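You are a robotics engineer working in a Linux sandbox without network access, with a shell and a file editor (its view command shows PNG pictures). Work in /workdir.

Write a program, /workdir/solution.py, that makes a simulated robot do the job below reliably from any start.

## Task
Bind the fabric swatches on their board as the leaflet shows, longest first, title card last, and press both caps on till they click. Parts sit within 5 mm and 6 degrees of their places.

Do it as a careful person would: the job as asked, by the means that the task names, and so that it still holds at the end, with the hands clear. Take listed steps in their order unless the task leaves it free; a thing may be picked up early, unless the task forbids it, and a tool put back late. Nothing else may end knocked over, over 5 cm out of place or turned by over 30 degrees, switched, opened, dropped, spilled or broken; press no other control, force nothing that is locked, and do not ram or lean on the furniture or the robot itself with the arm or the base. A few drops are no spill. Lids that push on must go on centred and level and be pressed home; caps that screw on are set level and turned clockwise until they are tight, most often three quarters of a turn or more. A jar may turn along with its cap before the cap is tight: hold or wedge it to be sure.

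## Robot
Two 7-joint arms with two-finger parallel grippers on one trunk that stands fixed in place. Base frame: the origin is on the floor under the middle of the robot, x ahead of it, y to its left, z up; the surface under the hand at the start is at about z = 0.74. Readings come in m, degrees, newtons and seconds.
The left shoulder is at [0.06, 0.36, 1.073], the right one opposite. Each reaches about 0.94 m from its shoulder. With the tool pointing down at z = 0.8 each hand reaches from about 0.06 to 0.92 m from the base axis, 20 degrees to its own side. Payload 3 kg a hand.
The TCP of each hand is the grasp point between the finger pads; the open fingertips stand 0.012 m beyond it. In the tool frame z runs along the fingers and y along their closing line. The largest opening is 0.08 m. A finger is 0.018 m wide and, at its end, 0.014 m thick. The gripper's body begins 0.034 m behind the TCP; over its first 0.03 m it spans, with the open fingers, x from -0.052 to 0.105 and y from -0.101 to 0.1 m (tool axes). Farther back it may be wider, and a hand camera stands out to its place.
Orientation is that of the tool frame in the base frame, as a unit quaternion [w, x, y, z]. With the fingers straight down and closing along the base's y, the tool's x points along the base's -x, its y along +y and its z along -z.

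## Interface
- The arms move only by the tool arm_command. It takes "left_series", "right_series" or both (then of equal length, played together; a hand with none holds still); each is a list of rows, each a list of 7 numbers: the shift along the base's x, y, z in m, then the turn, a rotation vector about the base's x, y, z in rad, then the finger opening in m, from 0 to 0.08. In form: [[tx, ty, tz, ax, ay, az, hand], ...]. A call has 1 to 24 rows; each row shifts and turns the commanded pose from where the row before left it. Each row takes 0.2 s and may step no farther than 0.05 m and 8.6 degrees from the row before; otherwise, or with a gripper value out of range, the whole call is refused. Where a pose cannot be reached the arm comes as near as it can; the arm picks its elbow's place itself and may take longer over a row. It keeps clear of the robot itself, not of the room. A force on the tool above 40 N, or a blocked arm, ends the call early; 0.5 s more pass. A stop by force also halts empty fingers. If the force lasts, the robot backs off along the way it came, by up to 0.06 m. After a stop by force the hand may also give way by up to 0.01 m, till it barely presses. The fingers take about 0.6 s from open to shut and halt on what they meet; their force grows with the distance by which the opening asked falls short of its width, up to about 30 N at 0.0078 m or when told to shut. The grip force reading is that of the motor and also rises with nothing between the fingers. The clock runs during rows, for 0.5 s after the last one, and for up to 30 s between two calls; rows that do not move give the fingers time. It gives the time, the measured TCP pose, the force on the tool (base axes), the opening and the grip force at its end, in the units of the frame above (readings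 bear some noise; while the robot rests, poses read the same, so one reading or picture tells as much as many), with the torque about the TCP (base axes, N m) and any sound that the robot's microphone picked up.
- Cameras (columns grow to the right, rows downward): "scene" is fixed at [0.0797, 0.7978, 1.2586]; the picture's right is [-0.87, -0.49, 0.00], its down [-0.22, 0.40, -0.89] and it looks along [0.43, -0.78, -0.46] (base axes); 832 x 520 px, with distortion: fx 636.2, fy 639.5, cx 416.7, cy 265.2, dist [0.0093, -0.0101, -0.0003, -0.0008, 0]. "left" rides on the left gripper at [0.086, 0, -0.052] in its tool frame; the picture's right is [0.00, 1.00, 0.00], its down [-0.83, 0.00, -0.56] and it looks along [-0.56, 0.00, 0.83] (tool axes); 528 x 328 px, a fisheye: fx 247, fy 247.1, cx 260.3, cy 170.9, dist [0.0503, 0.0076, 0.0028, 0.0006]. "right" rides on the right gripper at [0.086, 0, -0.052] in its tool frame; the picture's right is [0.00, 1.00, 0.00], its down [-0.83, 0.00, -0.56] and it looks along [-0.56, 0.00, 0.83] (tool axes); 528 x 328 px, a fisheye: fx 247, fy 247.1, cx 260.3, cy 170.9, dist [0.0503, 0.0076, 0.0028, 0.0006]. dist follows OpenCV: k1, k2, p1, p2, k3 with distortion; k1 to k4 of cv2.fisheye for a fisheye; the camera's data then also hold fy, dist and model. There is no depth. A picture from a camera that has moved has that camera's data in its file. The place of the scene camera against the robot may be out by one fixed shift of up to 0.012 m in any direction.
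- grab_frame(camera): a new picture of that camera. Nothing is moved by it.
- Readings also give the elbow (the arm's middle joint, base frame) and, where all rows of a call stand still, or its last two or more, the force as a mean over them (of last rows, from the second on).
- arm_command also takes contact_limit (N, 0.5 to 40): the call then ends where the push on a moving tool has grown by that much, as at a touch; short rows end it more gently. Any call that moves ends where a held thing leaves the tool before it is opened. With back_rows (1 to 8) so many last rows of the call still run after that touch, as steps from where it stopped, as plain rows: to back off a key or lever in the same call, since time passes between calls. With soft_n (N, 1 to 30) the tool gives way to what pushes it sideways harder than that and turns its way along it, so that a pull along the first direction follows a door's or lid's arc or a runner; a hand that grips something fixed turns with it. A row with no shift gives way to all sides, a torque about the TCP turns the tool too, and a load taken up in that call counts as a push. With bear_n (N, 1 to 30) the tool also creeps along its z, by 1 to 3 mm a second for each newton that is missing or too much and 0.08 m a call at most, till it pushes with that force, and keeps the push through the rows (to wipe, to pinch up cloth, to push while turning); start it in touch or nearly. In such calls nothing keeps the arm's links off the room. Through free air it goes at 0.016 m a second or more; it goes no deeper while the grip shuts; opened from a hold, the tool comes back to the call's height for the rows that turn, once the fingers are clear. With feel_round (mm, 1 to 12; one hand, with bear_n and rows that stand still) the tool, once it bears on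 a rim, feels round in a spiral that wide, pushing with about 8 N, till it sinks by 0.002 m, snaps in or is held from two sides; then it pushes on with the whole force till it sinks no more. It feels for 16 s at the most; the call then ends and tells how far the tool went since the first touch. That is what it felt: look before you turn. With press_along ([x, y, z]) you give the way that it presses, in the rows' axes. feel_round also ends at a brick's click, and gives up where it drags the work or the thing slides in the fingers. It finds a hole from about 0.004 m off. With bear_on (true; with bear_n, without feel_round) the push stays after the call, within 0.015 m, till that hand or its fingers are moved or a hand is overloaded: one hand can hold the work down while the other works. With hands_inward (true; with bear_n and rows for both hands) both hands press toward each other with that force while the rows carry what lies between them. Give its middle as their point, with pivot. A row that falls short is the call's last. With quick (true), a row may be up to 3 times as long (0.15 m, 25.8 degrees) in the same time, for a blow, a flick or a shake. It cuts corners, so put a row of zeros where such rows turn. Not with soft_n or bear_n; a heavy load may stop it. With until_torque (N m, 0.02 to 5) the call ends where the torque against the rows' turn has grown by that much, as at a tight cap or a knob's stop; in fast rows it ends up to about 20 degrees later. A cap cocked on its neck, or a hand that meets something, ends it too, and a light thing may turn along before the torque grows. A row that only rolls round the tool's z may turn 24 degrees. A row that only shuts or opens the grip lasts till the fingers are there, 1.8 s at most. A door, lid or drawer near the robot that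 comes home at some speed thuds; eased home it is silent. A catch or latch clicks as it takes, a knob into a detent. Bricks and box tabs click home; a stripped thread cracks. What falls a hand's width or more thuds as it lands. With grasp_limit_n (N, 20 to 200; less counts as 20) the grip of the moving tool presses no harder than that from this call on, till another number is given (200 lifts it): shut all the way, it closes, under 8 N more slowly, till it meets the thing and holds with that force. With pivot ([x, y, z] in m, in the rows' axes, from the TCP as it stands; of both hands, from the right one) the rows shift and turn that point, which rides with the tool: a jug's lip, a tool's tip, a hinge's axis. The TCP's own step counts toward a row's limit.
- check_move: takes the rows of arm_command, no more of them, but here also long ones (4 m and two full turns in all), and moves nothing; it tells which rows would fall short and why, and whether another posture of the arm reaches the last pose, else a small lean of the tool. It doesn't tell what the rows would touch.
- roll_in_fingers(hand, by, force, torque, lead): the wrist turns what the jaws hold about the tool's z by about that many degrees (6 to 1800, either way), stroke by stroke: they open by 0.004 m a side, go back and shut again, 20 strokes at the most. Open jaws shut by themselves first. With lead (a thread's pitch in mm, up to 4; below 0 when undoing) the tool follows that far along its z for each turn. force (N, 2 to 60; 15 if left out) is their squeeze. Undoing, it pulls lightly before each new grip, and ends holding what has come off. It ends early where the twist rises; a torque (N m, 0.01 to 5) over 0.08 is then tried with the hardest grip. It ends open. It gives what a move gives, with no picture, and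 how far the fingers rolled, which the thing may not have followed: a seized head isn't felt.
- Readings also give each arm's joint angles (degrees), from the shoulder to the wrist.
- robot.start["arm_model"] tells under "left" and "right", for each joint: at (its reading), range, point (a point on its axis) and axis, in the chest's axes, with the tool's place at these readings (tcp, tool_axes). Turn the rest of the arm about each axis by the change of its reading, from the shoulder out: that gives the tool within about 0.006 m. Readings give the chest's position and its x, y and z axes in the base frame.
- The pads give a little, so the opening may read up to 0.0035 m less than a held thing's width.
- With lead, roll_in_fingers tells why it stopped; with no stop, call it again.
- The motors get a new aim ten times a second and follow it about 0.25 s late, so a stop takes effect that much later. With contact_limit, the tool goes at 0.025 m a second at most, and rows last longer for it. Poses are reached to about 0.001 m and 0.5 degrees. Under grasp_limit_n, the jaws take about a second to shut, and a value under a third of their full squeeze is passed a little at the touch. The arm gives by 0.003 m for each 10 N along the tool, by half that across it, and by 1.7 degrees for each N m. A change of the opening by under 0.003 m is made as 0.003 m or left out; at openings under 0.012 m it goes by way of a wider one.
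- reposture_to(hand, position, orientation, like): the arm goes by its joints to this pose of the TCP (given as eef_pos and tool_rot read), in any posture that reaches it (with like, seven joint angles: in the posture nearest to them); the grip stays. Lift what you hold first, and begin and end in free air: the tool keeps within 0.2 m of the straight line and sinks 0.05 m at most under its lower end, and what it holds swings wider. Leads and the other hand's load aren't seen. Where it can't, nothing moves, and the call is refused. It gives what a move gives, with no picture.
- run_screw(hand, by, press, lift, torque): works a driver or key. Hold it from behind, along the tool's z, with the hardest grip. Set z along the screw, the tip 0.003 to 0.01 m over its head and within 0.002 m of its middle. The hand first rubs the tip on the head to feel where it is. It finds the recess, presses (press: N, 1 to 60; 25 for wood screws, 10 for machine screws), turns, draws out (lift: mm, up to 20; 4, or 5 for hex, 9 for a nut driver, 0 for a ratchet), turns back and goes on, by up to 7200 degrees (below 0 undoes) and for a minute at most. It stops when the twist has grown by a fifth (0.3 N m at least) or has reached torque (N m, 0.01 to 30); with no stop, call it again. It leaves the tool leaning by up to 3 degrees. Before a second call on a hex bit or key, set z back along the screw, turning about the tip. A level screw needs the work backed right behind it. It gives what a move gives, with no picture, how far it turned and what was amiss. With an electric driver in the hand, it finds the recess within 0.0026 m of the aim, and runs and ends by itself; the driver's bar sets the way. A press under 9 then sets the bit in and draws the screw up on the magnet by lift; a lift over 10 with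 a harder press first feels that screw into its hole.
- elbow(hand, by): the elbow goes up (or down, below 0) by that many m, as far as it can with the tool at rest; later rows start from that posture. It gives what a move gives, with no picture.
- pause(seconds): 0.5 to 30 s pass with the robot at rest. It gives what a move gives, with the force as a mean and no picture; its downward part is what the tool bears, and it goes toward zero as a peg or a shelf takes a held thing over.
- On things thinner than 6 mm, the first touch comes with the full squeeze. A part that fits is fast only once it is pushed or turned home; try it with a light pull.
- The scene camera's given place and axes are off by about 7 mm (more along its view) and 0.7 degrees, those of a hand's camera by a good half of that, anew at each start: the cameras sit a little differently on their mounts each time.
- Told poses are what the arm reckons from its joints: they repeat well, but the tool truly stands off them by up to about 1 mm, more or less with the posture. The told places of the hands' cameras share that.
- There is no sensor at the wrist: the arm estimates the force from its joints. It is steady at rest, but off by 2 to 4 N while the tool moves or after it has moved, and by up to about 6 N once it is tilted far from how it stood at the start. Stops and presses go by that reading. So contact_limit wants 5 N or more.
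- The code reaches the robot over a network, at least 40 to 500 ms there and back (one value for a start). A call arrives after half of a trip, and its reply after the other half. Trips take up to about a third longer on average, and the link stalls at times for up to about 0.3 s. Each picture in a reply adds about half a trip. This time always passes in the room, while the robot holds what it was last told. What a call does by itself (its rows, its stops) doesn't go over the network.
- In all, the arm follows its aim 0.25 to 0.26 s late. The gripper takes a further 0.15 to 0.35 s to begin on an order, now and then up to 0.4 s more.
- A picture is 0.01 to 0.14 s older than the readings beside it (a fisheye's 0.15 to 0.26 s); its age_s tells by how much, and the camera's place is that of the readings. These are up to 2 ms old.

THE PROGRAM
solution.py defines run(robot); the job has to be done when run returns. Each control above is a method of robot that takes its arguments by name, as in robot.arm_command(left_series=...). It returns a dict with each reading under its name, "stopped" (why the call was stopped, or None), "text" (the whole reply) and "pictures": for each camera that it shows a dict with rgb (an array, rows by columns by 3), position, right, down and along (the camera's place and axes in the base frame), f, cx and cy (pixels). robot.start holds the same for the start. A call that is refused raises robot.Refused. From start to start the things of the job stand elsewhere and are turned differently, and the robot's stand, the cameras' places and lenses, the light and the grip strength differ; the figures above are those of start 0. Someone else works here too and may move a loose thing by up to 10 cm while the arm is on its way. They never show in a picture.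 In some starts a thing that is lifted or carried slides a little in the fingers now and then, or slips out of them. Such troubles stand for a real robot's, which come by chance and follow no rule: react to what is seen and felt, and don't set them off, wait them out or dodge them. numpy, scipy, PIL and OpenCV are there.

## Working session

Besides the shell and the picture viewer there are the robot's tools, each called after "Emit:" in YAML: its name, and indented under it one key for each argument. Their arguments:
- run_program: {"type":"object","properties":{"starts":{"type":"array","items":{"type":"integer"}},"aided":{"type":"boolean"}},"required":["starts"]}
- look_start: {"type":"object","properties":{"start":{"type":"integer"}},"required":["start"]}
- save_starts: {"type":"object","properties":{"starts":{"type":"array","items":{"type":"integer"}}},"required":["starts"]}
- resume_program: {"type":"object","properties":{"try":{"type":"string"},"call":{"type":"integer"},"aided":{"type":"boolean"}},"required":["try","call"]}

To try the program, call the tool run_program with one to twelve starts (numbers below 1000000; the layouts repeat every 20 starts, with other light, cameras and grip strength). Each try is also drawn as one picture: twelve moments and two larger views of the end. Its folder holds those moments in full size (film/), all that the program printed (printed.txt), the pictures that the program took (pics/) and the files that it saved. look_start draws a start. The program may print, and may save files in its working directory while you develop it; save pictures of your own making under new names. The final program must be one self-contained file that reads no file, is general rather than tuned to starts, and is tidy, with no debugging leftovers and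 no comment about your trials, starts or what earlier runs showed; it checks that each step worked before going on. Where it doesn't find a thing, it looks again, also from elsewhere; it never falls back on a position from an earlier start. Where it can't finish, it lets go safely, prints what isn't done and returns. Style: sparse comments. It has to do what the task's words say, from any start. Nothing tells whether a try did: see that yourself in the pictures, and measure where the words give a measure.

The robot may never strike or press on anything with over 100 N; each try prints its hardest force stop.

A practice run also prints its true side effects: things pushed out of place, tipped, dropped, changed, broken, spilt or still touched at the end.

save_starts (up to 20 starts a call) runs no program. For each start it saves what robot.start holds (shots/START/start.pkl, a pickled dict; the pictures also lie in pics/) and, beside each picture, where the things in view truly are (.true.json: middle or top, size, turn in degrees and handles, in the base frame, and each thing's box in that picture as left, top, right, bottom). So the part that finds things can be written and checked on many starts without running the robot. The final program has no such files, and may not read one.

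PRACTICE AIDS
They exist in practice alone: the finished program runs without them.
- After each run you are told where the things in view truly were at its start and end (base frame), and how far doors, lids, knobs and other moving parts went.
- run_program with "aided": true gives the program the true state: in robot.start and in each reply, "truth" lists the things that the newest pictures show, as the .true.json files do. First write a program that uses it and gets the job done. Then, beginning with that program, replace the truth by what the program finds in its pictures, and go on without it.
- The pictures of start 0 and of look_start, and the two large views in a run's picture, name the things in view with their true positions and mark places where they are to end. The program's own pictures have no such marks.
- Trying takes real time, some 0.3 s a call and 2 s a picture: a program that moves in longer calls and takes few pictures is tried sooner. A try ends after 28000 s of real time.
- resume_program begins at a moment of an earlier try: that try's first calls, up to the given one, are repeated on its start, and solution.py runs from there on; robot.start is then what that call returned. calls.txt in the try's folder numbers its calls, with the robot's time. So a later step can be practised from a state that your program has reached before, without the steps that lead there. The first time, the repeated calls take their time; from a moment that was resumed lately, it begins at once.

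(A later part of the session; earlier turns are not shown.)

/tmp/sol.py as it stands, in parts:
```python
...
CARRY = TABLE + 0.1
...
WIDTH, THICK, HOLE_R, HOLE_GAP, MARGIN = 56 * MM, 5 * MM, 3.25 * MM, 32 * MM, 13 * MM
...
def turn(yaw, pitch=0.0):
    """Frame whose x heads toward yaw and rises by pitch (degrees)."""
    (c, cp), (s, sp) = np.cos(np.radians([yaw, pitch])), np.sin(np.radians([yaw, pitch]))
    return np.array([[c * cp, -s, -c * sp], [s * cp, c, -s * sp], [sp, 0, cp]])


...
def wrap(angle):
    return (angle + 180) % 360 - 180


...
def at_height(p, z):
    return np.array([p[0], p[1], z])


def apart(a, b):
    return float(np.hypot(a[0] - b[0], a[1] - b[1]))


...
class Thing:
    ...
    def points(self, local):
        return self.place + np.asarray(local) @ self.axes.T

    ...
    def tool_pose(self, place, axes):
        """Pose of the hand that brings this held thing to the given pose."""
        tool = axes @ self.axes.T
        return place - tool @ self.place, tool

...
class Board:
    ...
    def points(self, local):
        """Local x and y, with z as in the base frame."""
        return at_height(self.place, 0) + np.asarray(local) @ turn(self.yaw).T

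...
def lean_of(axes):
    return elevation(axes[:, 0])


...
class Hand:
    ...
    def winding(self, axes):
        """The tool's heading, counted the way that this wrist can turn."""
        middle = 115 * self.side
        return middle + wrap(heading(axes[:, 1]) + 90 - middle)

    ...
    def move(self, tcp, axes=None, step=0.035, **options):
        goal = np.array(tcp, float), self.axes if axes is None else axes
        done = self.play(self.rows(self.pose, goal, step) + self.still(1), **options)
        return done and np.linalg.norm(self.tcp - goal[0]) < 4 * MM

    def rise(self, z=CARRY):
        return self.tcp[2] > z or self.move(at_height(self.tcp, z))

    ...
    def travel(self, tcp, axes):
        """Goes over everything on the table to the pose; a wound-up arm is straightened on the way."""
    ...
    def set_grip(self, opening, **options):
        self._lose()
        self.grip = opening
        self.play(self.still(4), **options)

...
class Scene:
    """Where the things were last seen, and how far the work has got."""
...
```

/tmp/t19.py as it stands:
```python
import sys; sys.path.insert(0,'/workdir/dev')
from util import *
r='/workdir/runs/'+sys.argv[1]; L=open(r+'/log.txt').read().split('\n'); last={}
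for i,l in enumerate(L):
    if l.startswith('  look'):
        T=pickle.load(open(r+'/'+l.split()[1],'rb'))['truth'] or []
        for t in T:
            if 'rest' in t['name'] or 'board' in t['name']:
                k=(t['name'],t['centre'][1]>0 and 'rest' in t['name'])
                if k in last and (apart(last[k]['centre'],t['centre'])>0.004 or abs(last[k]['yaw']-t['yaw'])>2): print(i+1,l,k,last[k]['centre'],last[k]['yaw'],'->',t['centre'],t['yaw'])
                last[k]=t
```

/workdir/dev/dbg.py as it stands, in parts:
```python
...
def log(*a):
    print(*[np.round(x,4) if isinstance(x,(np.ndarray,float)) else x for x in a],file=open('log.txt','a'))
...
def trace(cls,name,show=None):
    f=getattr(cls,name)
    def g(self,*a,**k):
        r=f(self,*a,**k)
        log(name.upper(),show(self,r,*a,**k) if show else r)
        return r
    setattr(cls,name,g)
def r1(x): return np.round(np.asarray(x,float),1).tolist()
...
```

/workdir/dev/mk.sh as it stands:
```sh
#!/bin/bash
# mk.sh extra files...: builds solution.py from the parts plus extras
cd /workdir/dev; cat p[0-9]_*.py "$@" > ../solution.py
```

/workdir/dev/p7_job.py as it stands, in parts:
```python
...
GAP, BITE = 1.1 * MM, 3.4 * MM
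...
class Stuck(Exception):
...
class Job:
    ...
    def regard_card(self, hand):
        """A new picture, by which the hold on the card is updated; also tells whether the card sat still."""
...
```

View /tmp/m.png

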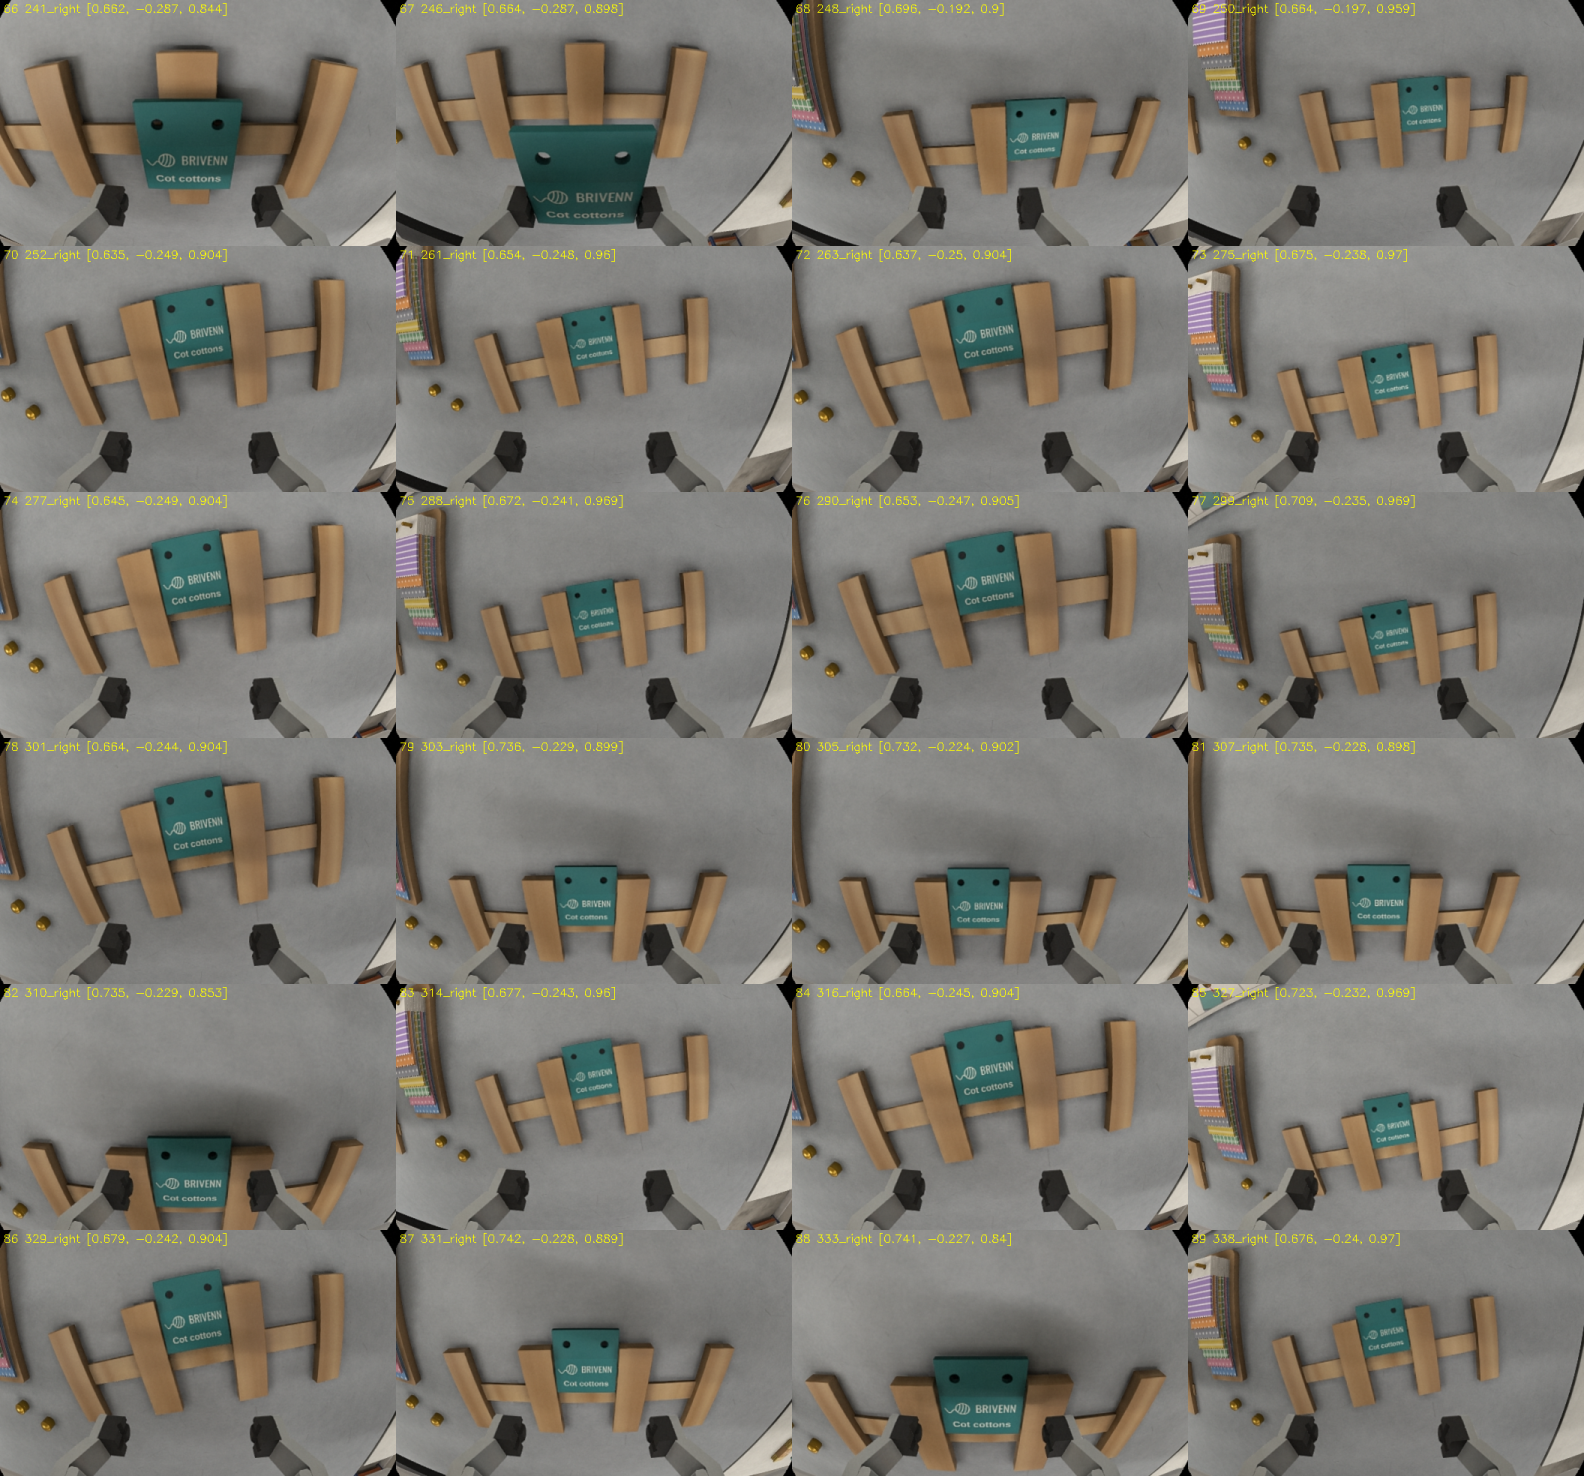

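```bash
cd /workdir/dev && cat > gap.py <<'EOF'

_G={'done':set(),'teeth':None,'rng':None}
_lo=Scene.lay_out
def lay_out(self,cards,tints):
    _lo(self,cards,tints)
    _G['teeth']=[(c.points([MARGIN-c.length/2,0,0]),c.yaw) for c in cards]
Scene.lay_out=lay_out
_tc=Job.thread_card
def thread_card(self,hand):
    k=self.scene.bound; T=_G['teeth']
    if _G['rng'] is None: _G['rng']=np.random.default_rng(int(np.asarray(hand.robot.start['pictures']['left']['rgb'],float).sum()))
    rng=_G['rng']
    gaps=[(i,j) for i in range(k+1) for j in range(i) if apart(T[i][0],T[j][0])<0.1 and apart(T[i][0],T[k][0])<0.2]
    if k>=4 and k not in _G['done'] and gaps and hand.held:
        _G['done'].add(k); self.regard_card(hand)
        i,j=gaps[rng.integers(len(gaps))]; f=turn(T[i][1]); off=rng.uniform(-0.035,0.035)
        mid=(T[i][0]+T[j][0])/2+f[:,0]*off
        tcp,axes=hand.held.tool_pose(at_height(mid,0.766)+f[:,0]*(hand.held.length/2-MARGIN),f)
        hand.travel(at_height(tcp,CARRY),axes); hand.move(tcp,axes,contact_limit=9)
        log('INJECTED GAP',k,round(off*1000)); hand.set_grip(0.068); hand.rise()
        return
    return _tc(self,hand)
Job.thread_card=thread_card
def _showshove(s,r,t):
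    return r and '%s %s at %s hd %.0f lean %.0f step %s'%(r[0].name,'DRAW' if r[4] else 'PUSH',r1((r[1]-t.place)@turn(t.yaw)*1000),wrap(r[0].winding(r[2])-t.yaw),lean_of(r[2]),r1(r[3]@turn(t.yaw)*1000))+' z %.4f'%r[1][2]
trace(Job,'plan_shove',_showshove)
def fit_cap_on(self): raise Stuck('scenario over')
Job.fit_cap_on=fit_cap_on
EOF
./mk.sh dbg.py gap.py
```

```text
(no output)
```

Emit:
run_program:
  starts: [101,83]
  aided: true

```text
start 101: the program ran to its end; ended at 1198 s after 558 calls; force stops 1, the hardest at 40 N; side effects: none; picture: runs/035_start101/film.png
truly, at the start (base frame, m): swatch board middle [0.678, 0.0, 0.771], turned -90.0 degrees; fabric swatch middle [0.58, -0.214, 0.753], turned -79.0 degrees; fabric swatch middle [0.591, 0.302, 0.753], turned -102.0 degrees; fabric swatch middle [0.554, 0.132, 0.753], turned -102.0 degrees; fabric swatch middle [0.614, -0.384, 0.753], turned -79.0 degrees; fabric swatch middle [0.609, 0.387, 0.753], turned -102.0 degrees; fabric swatch middle [0.563, -0.128, 0.753], turned -79.0 degrees; fabric swatch middle [0.572, 0.217, 0.753], turned -102.0 degrees; title card middle [0.597, -0.299, 0.753], turned -79.0 degrees; brass cap middle [0.514, -0.043, 0.748], turned -96.0 degrees; brass cap middle [0.537, -0.001, 0.748], turned -144.0 degrees; card rest middle [0.589, -0.256, 0.745], turned -79.0 degrees; card rest middle [0.582, 0.26, 0.745], turned -102.0 degrees; swatch leaflet middle [0.925, -0.029, 0.873], turned -81.0 degrees
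truly, at the end (base frame, m): swatch board middle [0.679, -0.001, 0.771], turned -90.0 degrees; fabric swatch middle [0.675, -0.001, 0.754], turned -90.0 degrees; fabric swatch middle [0.683, -0.001, 0.759], turned -90.0 degrees; fabric swatch middle [0.691, -0.001, 0.764], turned -90.0 degrees; fabric swatch middle [0.697, -0.002, 0.769], turned -90.0 degrees; fabric swatch middle [0.706, -0.001, 0.774], turned -90.0 degrees; fabric swatch middle [0.713, -0.002, 0.779], turned -90.0 degrees; fabric swatch middle [0.72, -0.001, 0.784], turned -90.0 degrees; title card middle [0.728, -0.002, 0.789], turned -90.0 degrees; brass cap middle [0.514, -0.043, 0.748], turned -96.0 degrees; brass cap middle [0.537, -0.001, 0.748], turned -144.0 degrees; card rest middle [0.581, 0.261, 0.745], turned -102.0 degrees; card rest middle [0.589, -0.257, 0.745], turned -79.0 degrees; mitten pack middle [0.64, -0.78, 0.748], turned -4.0 degrees; folded bib middle [0.5, -0.78, 0.748], turned 3.0 degrees
Not done: scenario over; 8 of 8 cards and 0 of 2 caps are on.

start 83: the program ran to its end; ended at 559 s after 357 calls; force stops 0; side effects: none; picture: runs/035_start83/film.png
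truly, at the start (base frame, m): swatch board middle [0.624, -0.007, 0.771], turned -76.0 degrees; fabric swatch middle [0.636, -0.214, 0.753], turned -89.0 degrees; fabric swatch middle [0.605, 0.275, 0.753], turned -96.0 degrees; fabric swatch middle [0.586, 0.102, 0.753], turned -96.0 degrees; fabric swatch middle [0.64, -0.388, 0.753], turned -89.0 degrees; fabric swatch middle [0.614, 0.362, 0.753], turned -96.0 degrees; fabric swatch middle [0.634, -0.127, 0.753], turned -89.0 degrees; fabric swatch middle [0.595, 0.189, 0.753], turned -96.0 degrees; title card middle [0.638, -0.301, 0.753], turned -89.0 degrees; brass cap middle [0.436, 0.235, 0.748], turned -121.0 degrees; brass cap middle [0.494, -0.28, 0.748], turned 31.0 degrees; card rest middle [0.6, 0.232, 0.745], turned -96.0 degrees; card rest middle [0.637, -0.258, 0.745], turned -89.0 degrees; swatch leaflet middle [0.861, -0.111, 0.873], turned -96.0 degrees
truly, at the end (base frame, m): swatch board middle [0.624, -0.007, 0.771], turned -76.0 degrees; fabric swatch middle [0.621, -0.008, 0.754], turned -76.0 degrees; fabric swatch middle [0.628, -0.006, 0.759], turned -76.0 degrees; fabric swatch middle [0.635, -0.004, 0.764], turned -76.0 degrees; fabric swatch middle [0.642, -0.002, 0.769], turned -76.0 degrees; fabric swatch middle [0.649, -0.001, 0.774], turned -76.0 degrees; fabric swatch middle [0.656, 0.001, 0.779], turned -76.0 degrees; fabric swatch middle [0.664, 0.004, 0.784], turned -76.0 degrees; title card middle [0.672, 0.005, 0.789], turned -76.0 degrees; brass cap middle [0.436, 0.235, 0.748], turned -121.0 degrees; brass cap middle [0.494, -0.28, 0.748], turned 31.0 degrees; card rest middle [0.637, -0.256, 0.745], turned -89.0 degrees; card rest middle [0.6, 0.232, 0.745],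 turned -96.0 degrees; mitten pack middle [0.59, -0.78, 0.748], turned -4.0 degrees; folded bib middle [0.45, -0.78, 0.748], turned 3.0 degrees; swatch leaflet middle [0.861, -0.111, 0.873], turned -96.0 degrees
solution.py:416: RuntimeWarning: divide by zero encountered in divide
  like = np.minimum(like, ramp(pattern / usual, 0.35, 0.65))
solution.py:416: RuntimeWarning: invalid value encountered in divide
  like = np.minimum(like, ramp(pattern / usual, 0.35, 0.65))
Not done: scenario over; 8 of 8 cards and 0 of 2 caps are on.
```

```bash
cd /workdir && for s in 101 83; do echo == $s; python /tmp/t19.py 035_start$s; awk '/INJECTED GAP/{on=1} /NOTE_CARD_HOME True/{on=0} on' runs/035_start$s/log.txt | grep -E "INJECTED|PLAN_SHOVE|SEEK_CARD|PLAN_CARD . [lr]|STOP|bear_n|PUT_DOWN" | sed -E 's/the force on the tool//; s/changed by as much as w//; s/ sup [0-9.]+//; s/\{.contact_limit.: /{/' | cut -c1-150 | head -90; done
```

```text
== 101
INJECTED GAP 4 -11
SEEK_CARD at [631.2, 338.7, 750.0] yaw -12 pitch 0 roll 0 | err [1.1, 0.6, 1.5] true tilt 0
PLAN_SHOVE left PUSH at [30.0, -0.0, 8.1] hd -180 lean 0 step [-98.0, 0.0, 0.0] z 0.7581
SEEK_CARD at [576.0, 350.8, 745.0] yaw -13 pitch 0 roll 0 | err [1.0, 0.7, 0.5] true tilt 0
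PLAN_CARD 4 left pos [-42.0, 0.0, 8.7] lean 4.0 roll 0.0 yaw -0.0 op 0.072 at [576.0, 350.8, 745.0] yaw -13 pitch 0 roll 0 | err [1.0, 0.7, 0.5] true 
  play l 15  -> [0.6709, 0.0009, 0.8399] hd -0 ln 4 F [-0.5, -0.6, 1.3] op 0.0355 t 302.9 STOP the held thing left the tool; the commanded p  
SEEK_CARD at [699.1, 44.1, 732.7] yaw -8 pitch 0 roll 0 | err [-3.6, 2.5, -28.8] true tilt 38
PLAN_SHOVE None
SEEK_CARD at [704.0, 49.4, 760.6] yaw 0 pitch 0 roll -38 | err [1.0, 0.6, -0.6] true tilt 38
PLAN_SHOVE left PUSH at [-41.1, -37.6, 24.5] hd 90 lean 0 step [-0.0, 48.0, 0.0] z 0.7851
SEEK_CARD at [704.1, 51.1, 745.0] yaw 1 pitch 0 roll 0 | err [1.1, -2.7, -13.5] true tilt 29
PLAN_SHOVE left DRAW at [-41.0, 0.0, 12.0] hd 90 lean 0 step [-0.0, 20.0, 0.0] z 0.7570
  play l 3 {9} -> [0.6636, 0.0505, 0.777] hd 91 ln 0 F [-0.2, -0.5, 2.9] op 0.0 t 406.7 STOP    
SEEK_CARD at [704.4, 54.3, 756.1] yaw 0 pitch 0 roll -28 | err [1.4, -0.1, -2.2] true tilt 29
PLAN_SHOVE left DRAW at [-42.6, 13.9, 11.0] hd 0 lean 0 step [0.0, 40.0, 0.0] z 0.7671
  play l 13 {6} -> [0.6623, 0.068, 0.7696] hd 0 ln -0 F [-0.4, 0.4, 3.9] op 0.0 t 446.2 STOP    
  play l 10 {'bear_n': 6} -> [0.6621, 0.1073, 0.7614] hd 0 ln -0 F [-0.1, -1.9, 1.2] op 0.0 t 448.9   
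SEEK_CARD at [704.3, 54.3, 756.8] yaw 0 pitch 0 roll -28 | err [1.3, -0.1, -1.6] true tilt 29
PLAN_SHOVE left DRAW at [-45.8, 14.0, 11.0] hd -180 lean 0 step [-0.0, 40.0, 0.0] z 0.7678
  play l 13 {6} -> [0.6581, 0.0679, 0.7697] hd 180 ln 0 F [0.4, -0.2, 2.2] op 0.0 t 487.4 STOP    
  play l 9 {'bear_n': 6} -> [0.6578, 0.1077, 0.76] hd 180 ln 0 F [-0.4, -2.2, 1.6] op 0.0 t 489.9   
SEEK_CARD at [704.5, 51.3, 745.0] yaw 1 pitch 0 roll 0 | err [1.5, -2.7, -13.5] true tilt 29
PLAN_SHOVE right DRAW at [-41.0, -0.0, 12.0] hd -90 lean 0 step [0.0, 40.0, 0.0] z 0.7570
  play r 3 {9} -> [0.6633, 0.0497, 0.7733] hd -89 ln 0 F [0.9, 1.3, 1.0] op 0.0 t 521.0 STOP    
SEEK_CARD at [704.4, 55.6, 750.7] yaw -0 pitch -1 roll -13 | err [1.3, 0.1, -0.2] true tilt 15
PLAN_SHOVE left DRAW at [-35.5, 15.0, 10.5] hd 90 lean 0 step [0.0, 40.0, 0.0] z 0.7612
  play l 13 {6} -> [0.6698, 0.0712, 0.7622] hd 90 ln -0 F [-0.9, -1.2, 2.2] op 0.0 t 561.3 STOP    
  play l 9 {'bear_n': 6} -> [0.669, 0.1112, 0.7535] hd 90 ln -0 F [-0.5, -1.9, 1.0] op 0.0 t 563.8   
SEEK_CARD at [704.4, 56.2, 750.6] yaw -0 pitch 0 roll -13 | err [1.4, -0.2, -1.1] true tilt 14
PLAN_SHOVE right DRAW at [-44.3, 14.6, 11.4] hd -180 lean 0 step [-0.0, 40.0, 0.0] z 0.7620
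  play r 13 {6} -> [0.6607, 0.071, 0.7635] hd -180 ln -0 F [0.5, 0.9, 1.8] op 0.0 t 605.1 STOP    
  play r 9 {'bear_n': 6} -> [0.6606, 0.111, 0.7528] hd -180 ln -0 F [0.8, 0.9, 1.5] op 0.0 t 607.6   
SEEK_CARD at [704.9, 57.7, 749.9] yaw 0 pitch -0 roll -12 | err [0.8, 0.2, -1.4] true tilt 14
PLAN_SHOVE left DRAW at [-41.0, 14.2, 11.0] hd 90 lean 0 step [-0.0, 40.0, 0.0] z 0.7609
  play l 13 {6} -> [0.6641, 0.0726, 0.7622] hd 90 ln -0 F [-0.1, -1.1, 2.3] op 0.0 t 644.8 STOP    
  play l 9 {'bear_n': 6} -> [0.6641, 0.11, 0.7523] hd 90 ln -0 F [0.0, -6.1, 5.8] op 0.0 t 647.3   
SEEK_CARD at [704.7, 59.1, 750.1] yaw 0 pitch 0 roll -11 | err [0.7, 0.5, -1.4] true tilt 14
PLAN_SHOVE left DRAW at [-41.0, 14.3, 11.6] hd -180 lean 0 step [0.0, 40.0, 0.0] z 0.7617
  play l 13 {6} -> [0.6635, 0.0731, 0.7635] hd 180 ln 0 F [-0.4, -0.8, 1.5] op 0.0 t 682.9 STOP    
  play l 10 {'bear_n': 6} -> [0.663, 0.1128, 0.7541] hd 180 ln 0 F [0.2, -1.7, 1.3] op 0.0 t 685.6   
SEEK_CARD at [704.9, 62.6, 748.8] yaw -0 pitch -1 roll -10 | err [0.9, 0.2, -2.1] true tilt 13
PLAN_SHOVE left PUSH at [-112.0, -0.0, 4.3] hd 0 lean 0 step [28.0, -0.0, 0.0] z 0.7531
SEEK_CARD at [726.1, 65.0, 745.0] yaw 0 pitch 0 roll 0 | err [1.1, 0.9, 0.5] true tilt 0
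PLAN_SHOVE left DRAW at [-41.0, 0.0, 12.0] hd 0 lean 0 step [-0.0, 40.0, 0.0] z 0.7570
  play l 13 {6} -> [0.6853, 0.0646, 0.757] hd 0 ln -0 F [0.2, -1.7, 2.3] op 0.0 t 741.2 STOP    
  play l 10 {'bear_n': 6} -> [0.6848, 0.1045, 0.757] hd 0 ln -0 F [-0.2, -3.9, 6.1] op 0.0 t 743.9   
SEEK_CARD at [728.1, 94.1, 745.0] yaw -1 pitch 0 roll 0 | err [1.1, 0.5, 0.5] true tilt 0
PLAN_CARD 4 left pos [-42.0, 0.0, 8.7] lean -4.0 roll 0.0 yaw 0.0 op 0.072 at [728.1, 94.1, 745.0] yaw -1 pitch 0 roll 0 | err [1.1, 0.5, 0.5] true ti
INJECTED GAP 5 30
SEEK_CARD at [633.7, -159.6, 745.1] yaw 11 pitch -6 roll -0 | err [0.7, -0.1, 0.9] true tilt 4
PLAN_CARD 5 left pos [-0.9, -0.0, 11.4] lean 34.0 roll -0.0 yaw 0.0 op 0.072 at [633.7, -159.6, 745.1] yaw 11 pitch -6 roll -0 | err [0.7, -0.1, 0.9] 
PUT_DOWN
SEEK_CARD at [440.9, -100.9, 745.0] yaw 10 pitch 0 roll 0 | err [-0.0, 0.0, 0.5] true tilt 0
PLAN_CARD 5 left pos [-35.0, -0.0, 8.7] lean 4.0 roll 0.0 yaw 0.0 op 0.072 at [440.9, -100.9, 745.0] yaw 10 pitch 0 roll 0 | err [-0.0, 0.0, 0.5] true
  play l 13  -> [0.5362, -0.0562, 0.84] hd 5 ln 4 F [1.6, -1.1, 1.9] op 0.0365 t 892.1 STOP the held thing left the tool; the commanded p  
SEEK_CARD at [538.1, -66.6, 754.1] yaw 9 pitch -1 roll 20 | err [0.8, -0.7, 1.3] true tilt 19
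PLAN_CARD 5 left pos [-58.0, 1.1, 0.5] lean 18.7 roll 19.6 yaw 0.0 op 0.067 at [538.1, -66.6, 754.1] yaw 9 pitch -1 roll 20 | err [0.8, -0.7, 1.3] tru
INJECTED GAP 6 2
SEEK_CARD at [610.1, 254.2, 751.7] yaw -12 pitch -2 roll -5 | err [0.6, 0.5, 0.0] true tilt 7
PLAN_SHOVE left PUSH at [-82.0, -0.0, 6.4] hd 0 lean 0 step [98.0, -0.0, 0.0] z 0.7581
SEEK_CARD at [658.9, 245.0, 745.0] yaw -12 pitch 0 roll 0 | err [1.5, 0.3, 0.5] true tilt 0
PLAN_CARD 6 left pos [0.0, 0.0, 9.7] lean 12.0 roll 0.0 yaw -0.0 op 0.072 at [658.9, 245.0, 745.0] yaw -12 pitch 0 roll 0 | err [1.5, 0.3, 0.5] true t
INJECTED GAP 7 12
SEEK_CARD at [618.4, -250.8, 750.0] yaw 11 pitch -12 roll -3 | err [0.1, -0.3, 5.5] true tilt 0
PLAN_CARD 7 right pos [-36.6, -0.3, 9.1] lean 12.0 roll -0.0 yaw -0.0 op 0.072 at [618.4, -250.8, 750.0] yaw 11 pitch -12 roll -3 | err [0.1, -0.3, 5.
PLAN_SHOVE right PUSH at [-66.9, 0.0, 9.2] hd 0 lean 0 step [98.0, -0.0, 0.0] z 0.7581
SEEK_CARD at [651.3, -244.5, 745.0] yaw 11 pitch 0 roll 0 | err [0.1, -0.8, 0.5] true tilt 0
PLAN_SHOVE right DRAW at [-18.5, 0.0, 12.0] hd -90 lean 0 step [60.0, -0.0, 0.0] z 0.7570
  play r 13 {6} -> [0.6338, -0.2482, 0.757] hd -80 ln -0 F [1.0, 0.0, 3.5] op 0.0 t 1101.2 STOP    
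  play r 13 {'bear_n': 6} -> [0.6451, -0.2459, 0.7567] hd -80 ln -0 F [2.5, 0.1, 1.3] op 0.0 t 1102.7 STOP  passed its limit at 40   
SEEK_CARD at [657.3, -243.4, 745.0] yaw 11 pitch 0 roll 0 | err [0.1, -0.8, 0.5] true tilt 0
PLAN_CARD 7 right pos [-0.0, -0.0, 9.7] lean 12.0 roll 0.0 yaw 0.0 op 0.072 at [657.3, -243.4, 745.0] yaw 11 pitch 0 roll 0 | err [0.1, -0.8, 0.5] tru
PUT_DOWN
SEEK_CARD at [457.1, 1.5, 745.0] yaw -10 pitch 0 roll 0 | err [0.9, 0.8, 0.5] true tilt 0
PLAN_CARD 7 left pos [-29.0, -0.0, 8.7] lean 4.0 roll 0.0 yaw -0.0 op 0.072 at [457.1, 1.5, 745.0] yaw -10 pitch 0 roll 0 | err [0.9, 0.8, 0.5] true t
== 83
INJECTED GAP 4 -20
SEEK_CARD at [630.7, 317.5, 750.0] yaw -6 pitch 0 roll 0 | err [1.0, 1.0, -2.5] true tilt 7
PLAN_CARD 4 left pos [-82.0, -0.0, 8.9] lean 41.0 roll 0.0 yaw 0.0 op 0.072 at [630.7, 317.5, 750.0] yaw -6 pitch 0 roll 0 | err [1.0, 1.0, -2.5] true
PUT_DOWN
SEEK_CARD at [501.7, 355.0, 745.0] yaw 10 pitch 0 roll 0 | err [0.4, 0.7, 0.5] true tilt 0
PLAN_CARD 4 left pos [-42.0, 0.0, 8.7] lean -4.0 roll 0.0 yaw -0.0 op 0.072 at [501.7, 355.0, 745.0] yaw 10 pitch 0 roll 0 | err [0.4, 0.7, 0.5] true 
INJECTED GAP 5 10
SEEK_CARD at [679.4, -170.7, 750.0] yaw 1 pitch 0 roll 0 | err [0.9, -0.4, -2.5] true tilt 7
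PLAN_SHOVE right PUSH at [30.0, -0.0, 8.1] hd -180 lean 0 step [-138.0, 0.0, 0.0] z 0.7581
SEEK_CARD at [609.9, -169.5, 745.0] yaw 1 pitch 0 roll 0 | err [0.4, 0.1, 0.5] true tilt 0
PLAN_CARD 5 right pos [-42.0, -0.0, 8.7] lean 4.0 roll 0.0 yaw 0.0 op 0.072 at [609.9, -169.5, 745.0] yaw 1 pitch 0 roll 0 | err [0.4, 0.1, 0.5] true 
INJECTED GAP 6 -30
SEEK_CARD at [596.2, 234.2, 750.0] yaw -6 pitch 0 roll 0 | err [0.3, 0.8, -2.5] true tilt 7
PLAN_SHOVE left PUSH at [30.0, 0.0, 8.1] hd -180 lean 0 step [-98.0, 0.0, 0.0] z 0.7581
SEEK_CARD at [574.7, 235.4, 745.0] yaw -6 pitch 0 roll 0 | err [0.8, 0.9, 0.5] true tilt 0
PLAN_CARD 6 left pos [-42.0, -0.0, 8.7] lean 4.0 roll 0.0 yaw -0.0 op 0.072 at [574.7, 235.4, 745.0] yaw -6 pitch 0 roll 0 | err [0.8, 0.9, 0.5] true 
INJECTED GAP 7 28
SEEK_CARD at [683.3, -167.9, 748.5] yaw 3 pitch -10 roll 8 | err [0.6, -0.5, 4.2] true tilt 5
PLAN_SHOVE right PUSH at [-66.3, 0.0, 9.6] hd -180 lean 0 step [68.0, 0.0, 0.0] z 0.7581
SEEK_CARD at [699.7, -167.3, 745.0] yaw 2 pitch 0 roll 0 | err [0.2, 0.0, 0.5] true tilt 0
PLAN_CARD 7 left pos [-0.0, 0.0, 11.3] lean 27.0 roll 0.0 yaw -0.0 op 0.067 at [699.7, -167.3, 745.0] yaw 2 pitch 0 roll 0 | err [0.2, 0.0, 0.5] true 
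```

```bash
cd /workdir && for f in runs/0[23]*/log.txt; do grep -B1 "passed its limit" $f | sed -E "s#^#$(basename $(dirname $f)) #; s/the force on the tool//; s/changed by as much as w//; s/contact_limit/cl/" | cut -c1-150; done | grep -v -- '--$' | head -60; echo; echo draws; grep -h "bear_n" runs/0[23]*/log.txt | wc -l
```

```text
023_start7   play l 13 {'cl': 6} -> [0.6734, -0.007, 0.7587] hd 184 ln -12 F [-1.3, -1.3, -0.8] op 0.0 t 504.7 STOP    
023_start7   play l 7 {'bear_n': 6} -> [0.6968, -0.0047, 0.7588] hd 184 ln -12 F [-1.9, -0.2, -2.3] op 0.0 t 506.6 STOP  passed its limit at 40   
023_start7   play r 13 {'cl': 6} -> [0.6904, -0.0065, 0.7575] hd -175 ln -0 F [-1.0, -0.9, -0.1] op 0.0 t 542.8 STOP    
023_start7   play r 8 {'bear_n': 6} -> [0.7105, -0.0048, 0.7577] hd -175 ln -0 F [-1.1, 0.9, 0.2] op 0.0 t 544.8 STOP  passed its limit at 40   
023_start7   play r 13 {'cl': 6} -> [0.6733, -0.0068, 0.7573] hd -175 ln -0 F [0.1, -0.4, -0.2] op 0.0 t 688.2 STOP    
023_start7   play r 7 {'bear_n': 6} -> [0.6806, -0.0048, 0.7575] hd -175 ln -0 F [-1.8, -1.6, 0.5] op 0.0 t 689.5 STOP  passed its limit at 40   
023_start7   play r 13 {'cl': 6} -> [0.6727, -0.0055, 0.759] hd -174 ln -12 F [-2.0, 0.4, 0.4] op 0.0 t 1028.7 STOP    
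023_start7   play r 8 {'bear_n': 6} -> [0.6889, -0.0037, 0.759] hd -174 ln -12 F [-2.8, -0.9, 0.5] op 0.0006 t 1030.3 STOP  passed its limit at 40   
024_start47   play r 13 {'cl': 6} -> [0.6193, -0.0352, 0.7571] hd -81 ln 0 F [-2.4, 0.1, 1.0] op 0.0 t 749.6 STOP    
024_start47   play r 5 {'bear_n': 6} -> [0.6173, -0.019, 0.7572] hd -81 ln 0 F [-3.2, 0.1, 4.3] op 0.0 t 751.4 STOP  passed its limit at 40   
024_start47   play l 13 {'cl': 6} -> [0.6053, 0.0237, 0.7687] hd 90 ln -0 F [0.5, -0.9, 1.5] op 0.0 t 1082.9 STOP    
024_start47   play l 9 {'bear_n': 6} -> [0.6048, 0.0071, 0.7686] hd 90 ln 0 F [-1.8, -0.7, 3.8] op 0.0 t 1084.7 STOP  passed its limit at 40   
031_start67   play r 13 {'cl': 6} -> [0.6471, -0.0415, 0.7632] hd -88 ln 0 F [0.2, 1.4, -0.9] op 0.0 t 454.2 STOP    
031_start67   play r 5 {'bear_n': 6} -> [0.6467, -0.0237, 0.7651] hd -88 ln 0 F [-1.1, 1.2, 4.3] op 0.0 t 455.9 STOP  passed its limit at 40   
032_start81   play r 7 {'cl': 9} -> [0.6434, -0.0683, 0.7529] hd -179 ln -0 F [-1.2, -0.7, 0.1] op 0.0 t 830.5   
032_start81   play r 5 {'cl': 9} -> [0.6681, -0.0681, 0.7525] hd -179 ln 0 F [-0.7, -0.9, -1.4] op 0.0 t 832.4 STOP  passed its limit at 40   
035_start101   play r 13 {'cl': 6} -> [0.6338, -0.2482, 0.757] hd -80 ln -0 F [1.0, 0.0, 3.5] op 0.0 t 1101.2 STOP    
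035_start101   play r 13 {'bear_n': 6} -> [0.6451, -0.2459, 0.7567] hd -80 ln -0 F [2.5, 0.1, 1.3] op 0.0 t 1102.7 STOP  passed its limit at 40   

draws
80
```

```bash
cd /workdir && python - <<'EOF'
import glob,re,numpy as np,collections
res=collections.defaultdict(list)
for f in sorted(glob.glob('runs/0[123]*/log.txt')):
    L=open(f).read().split('\n')
    for i,l in enumerate(L):
        if 'bear_n' in l and 'feel' not in l:
            P=lambda s:np.array(eval(re.search(r'-> (\[.*?\])',s).group(1)))
            d=P(l)-P(L[i-1]); hd,ln=map(float,re.search(r'hd (-?\d+) ln (-?\d+)',l).groups())
            rel=int(round(((np.degrees(np.arctan2(d[1],d[0]))-hd)%360)/90))%4*90
            res[(rel,int(round(ln/9))*9)].append('limit' in l.split('STOP')[-1] and 'STOP' in l)
for k in sorted(res): print(k,len(res[k]),sum(res[k]))
EOF
```

```text
Traceback (most recent call last):
  File "<stdin>", line 8, in <module>
  File "<stdin>", line 7, in <lambda>
AttributeError: 'NoneType' object has no attribute 'group'
```

```bash
cd /workdir && python - <<'EOF'
import glob,re,numpy as np,collections
res=collections.defaultdict(list)
for f in sorted(glob.glob('runs/0[123]*/log.txt')):
    L=open(f).read().split('\n')
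    for i,l in enumerate(L):
        if 'bear_n' in l and 'feel' not in l and '->' in L[i-1] and ' hd ' in l:
            P=lambda s:np.array(eval(re.search(r'-> (\[.*?\])',s).group(1)))
            d=P(l)-P(L[i-1]); hd,ln=map(float,re.search(r'hd (-?\d+) ln (-?\d+)',l).groups())
            rel=int(round(((np.degrees(np.arctan2(d[1],d[0]))-hd)%360)/90))%4*90
            res[(rel,int(round(ln/9))*9)].append('passed its limit' in l)
for k in sorted(res): print(k,len(res[k]),sum(res[k]))
EOF
```

```text
(0, -18) 1 0
(0, -9) 3 0
(0, 0) 27 0
(0, 27) 5 0
(90, 0) 14 1
(180, -9) 5 2
(180, 0) 14 5
(180, 18) 1 0
(180, 36) 3 0
(270, -18) 2 0
(270, 0) 17 0
(270, 36) 2 0
```

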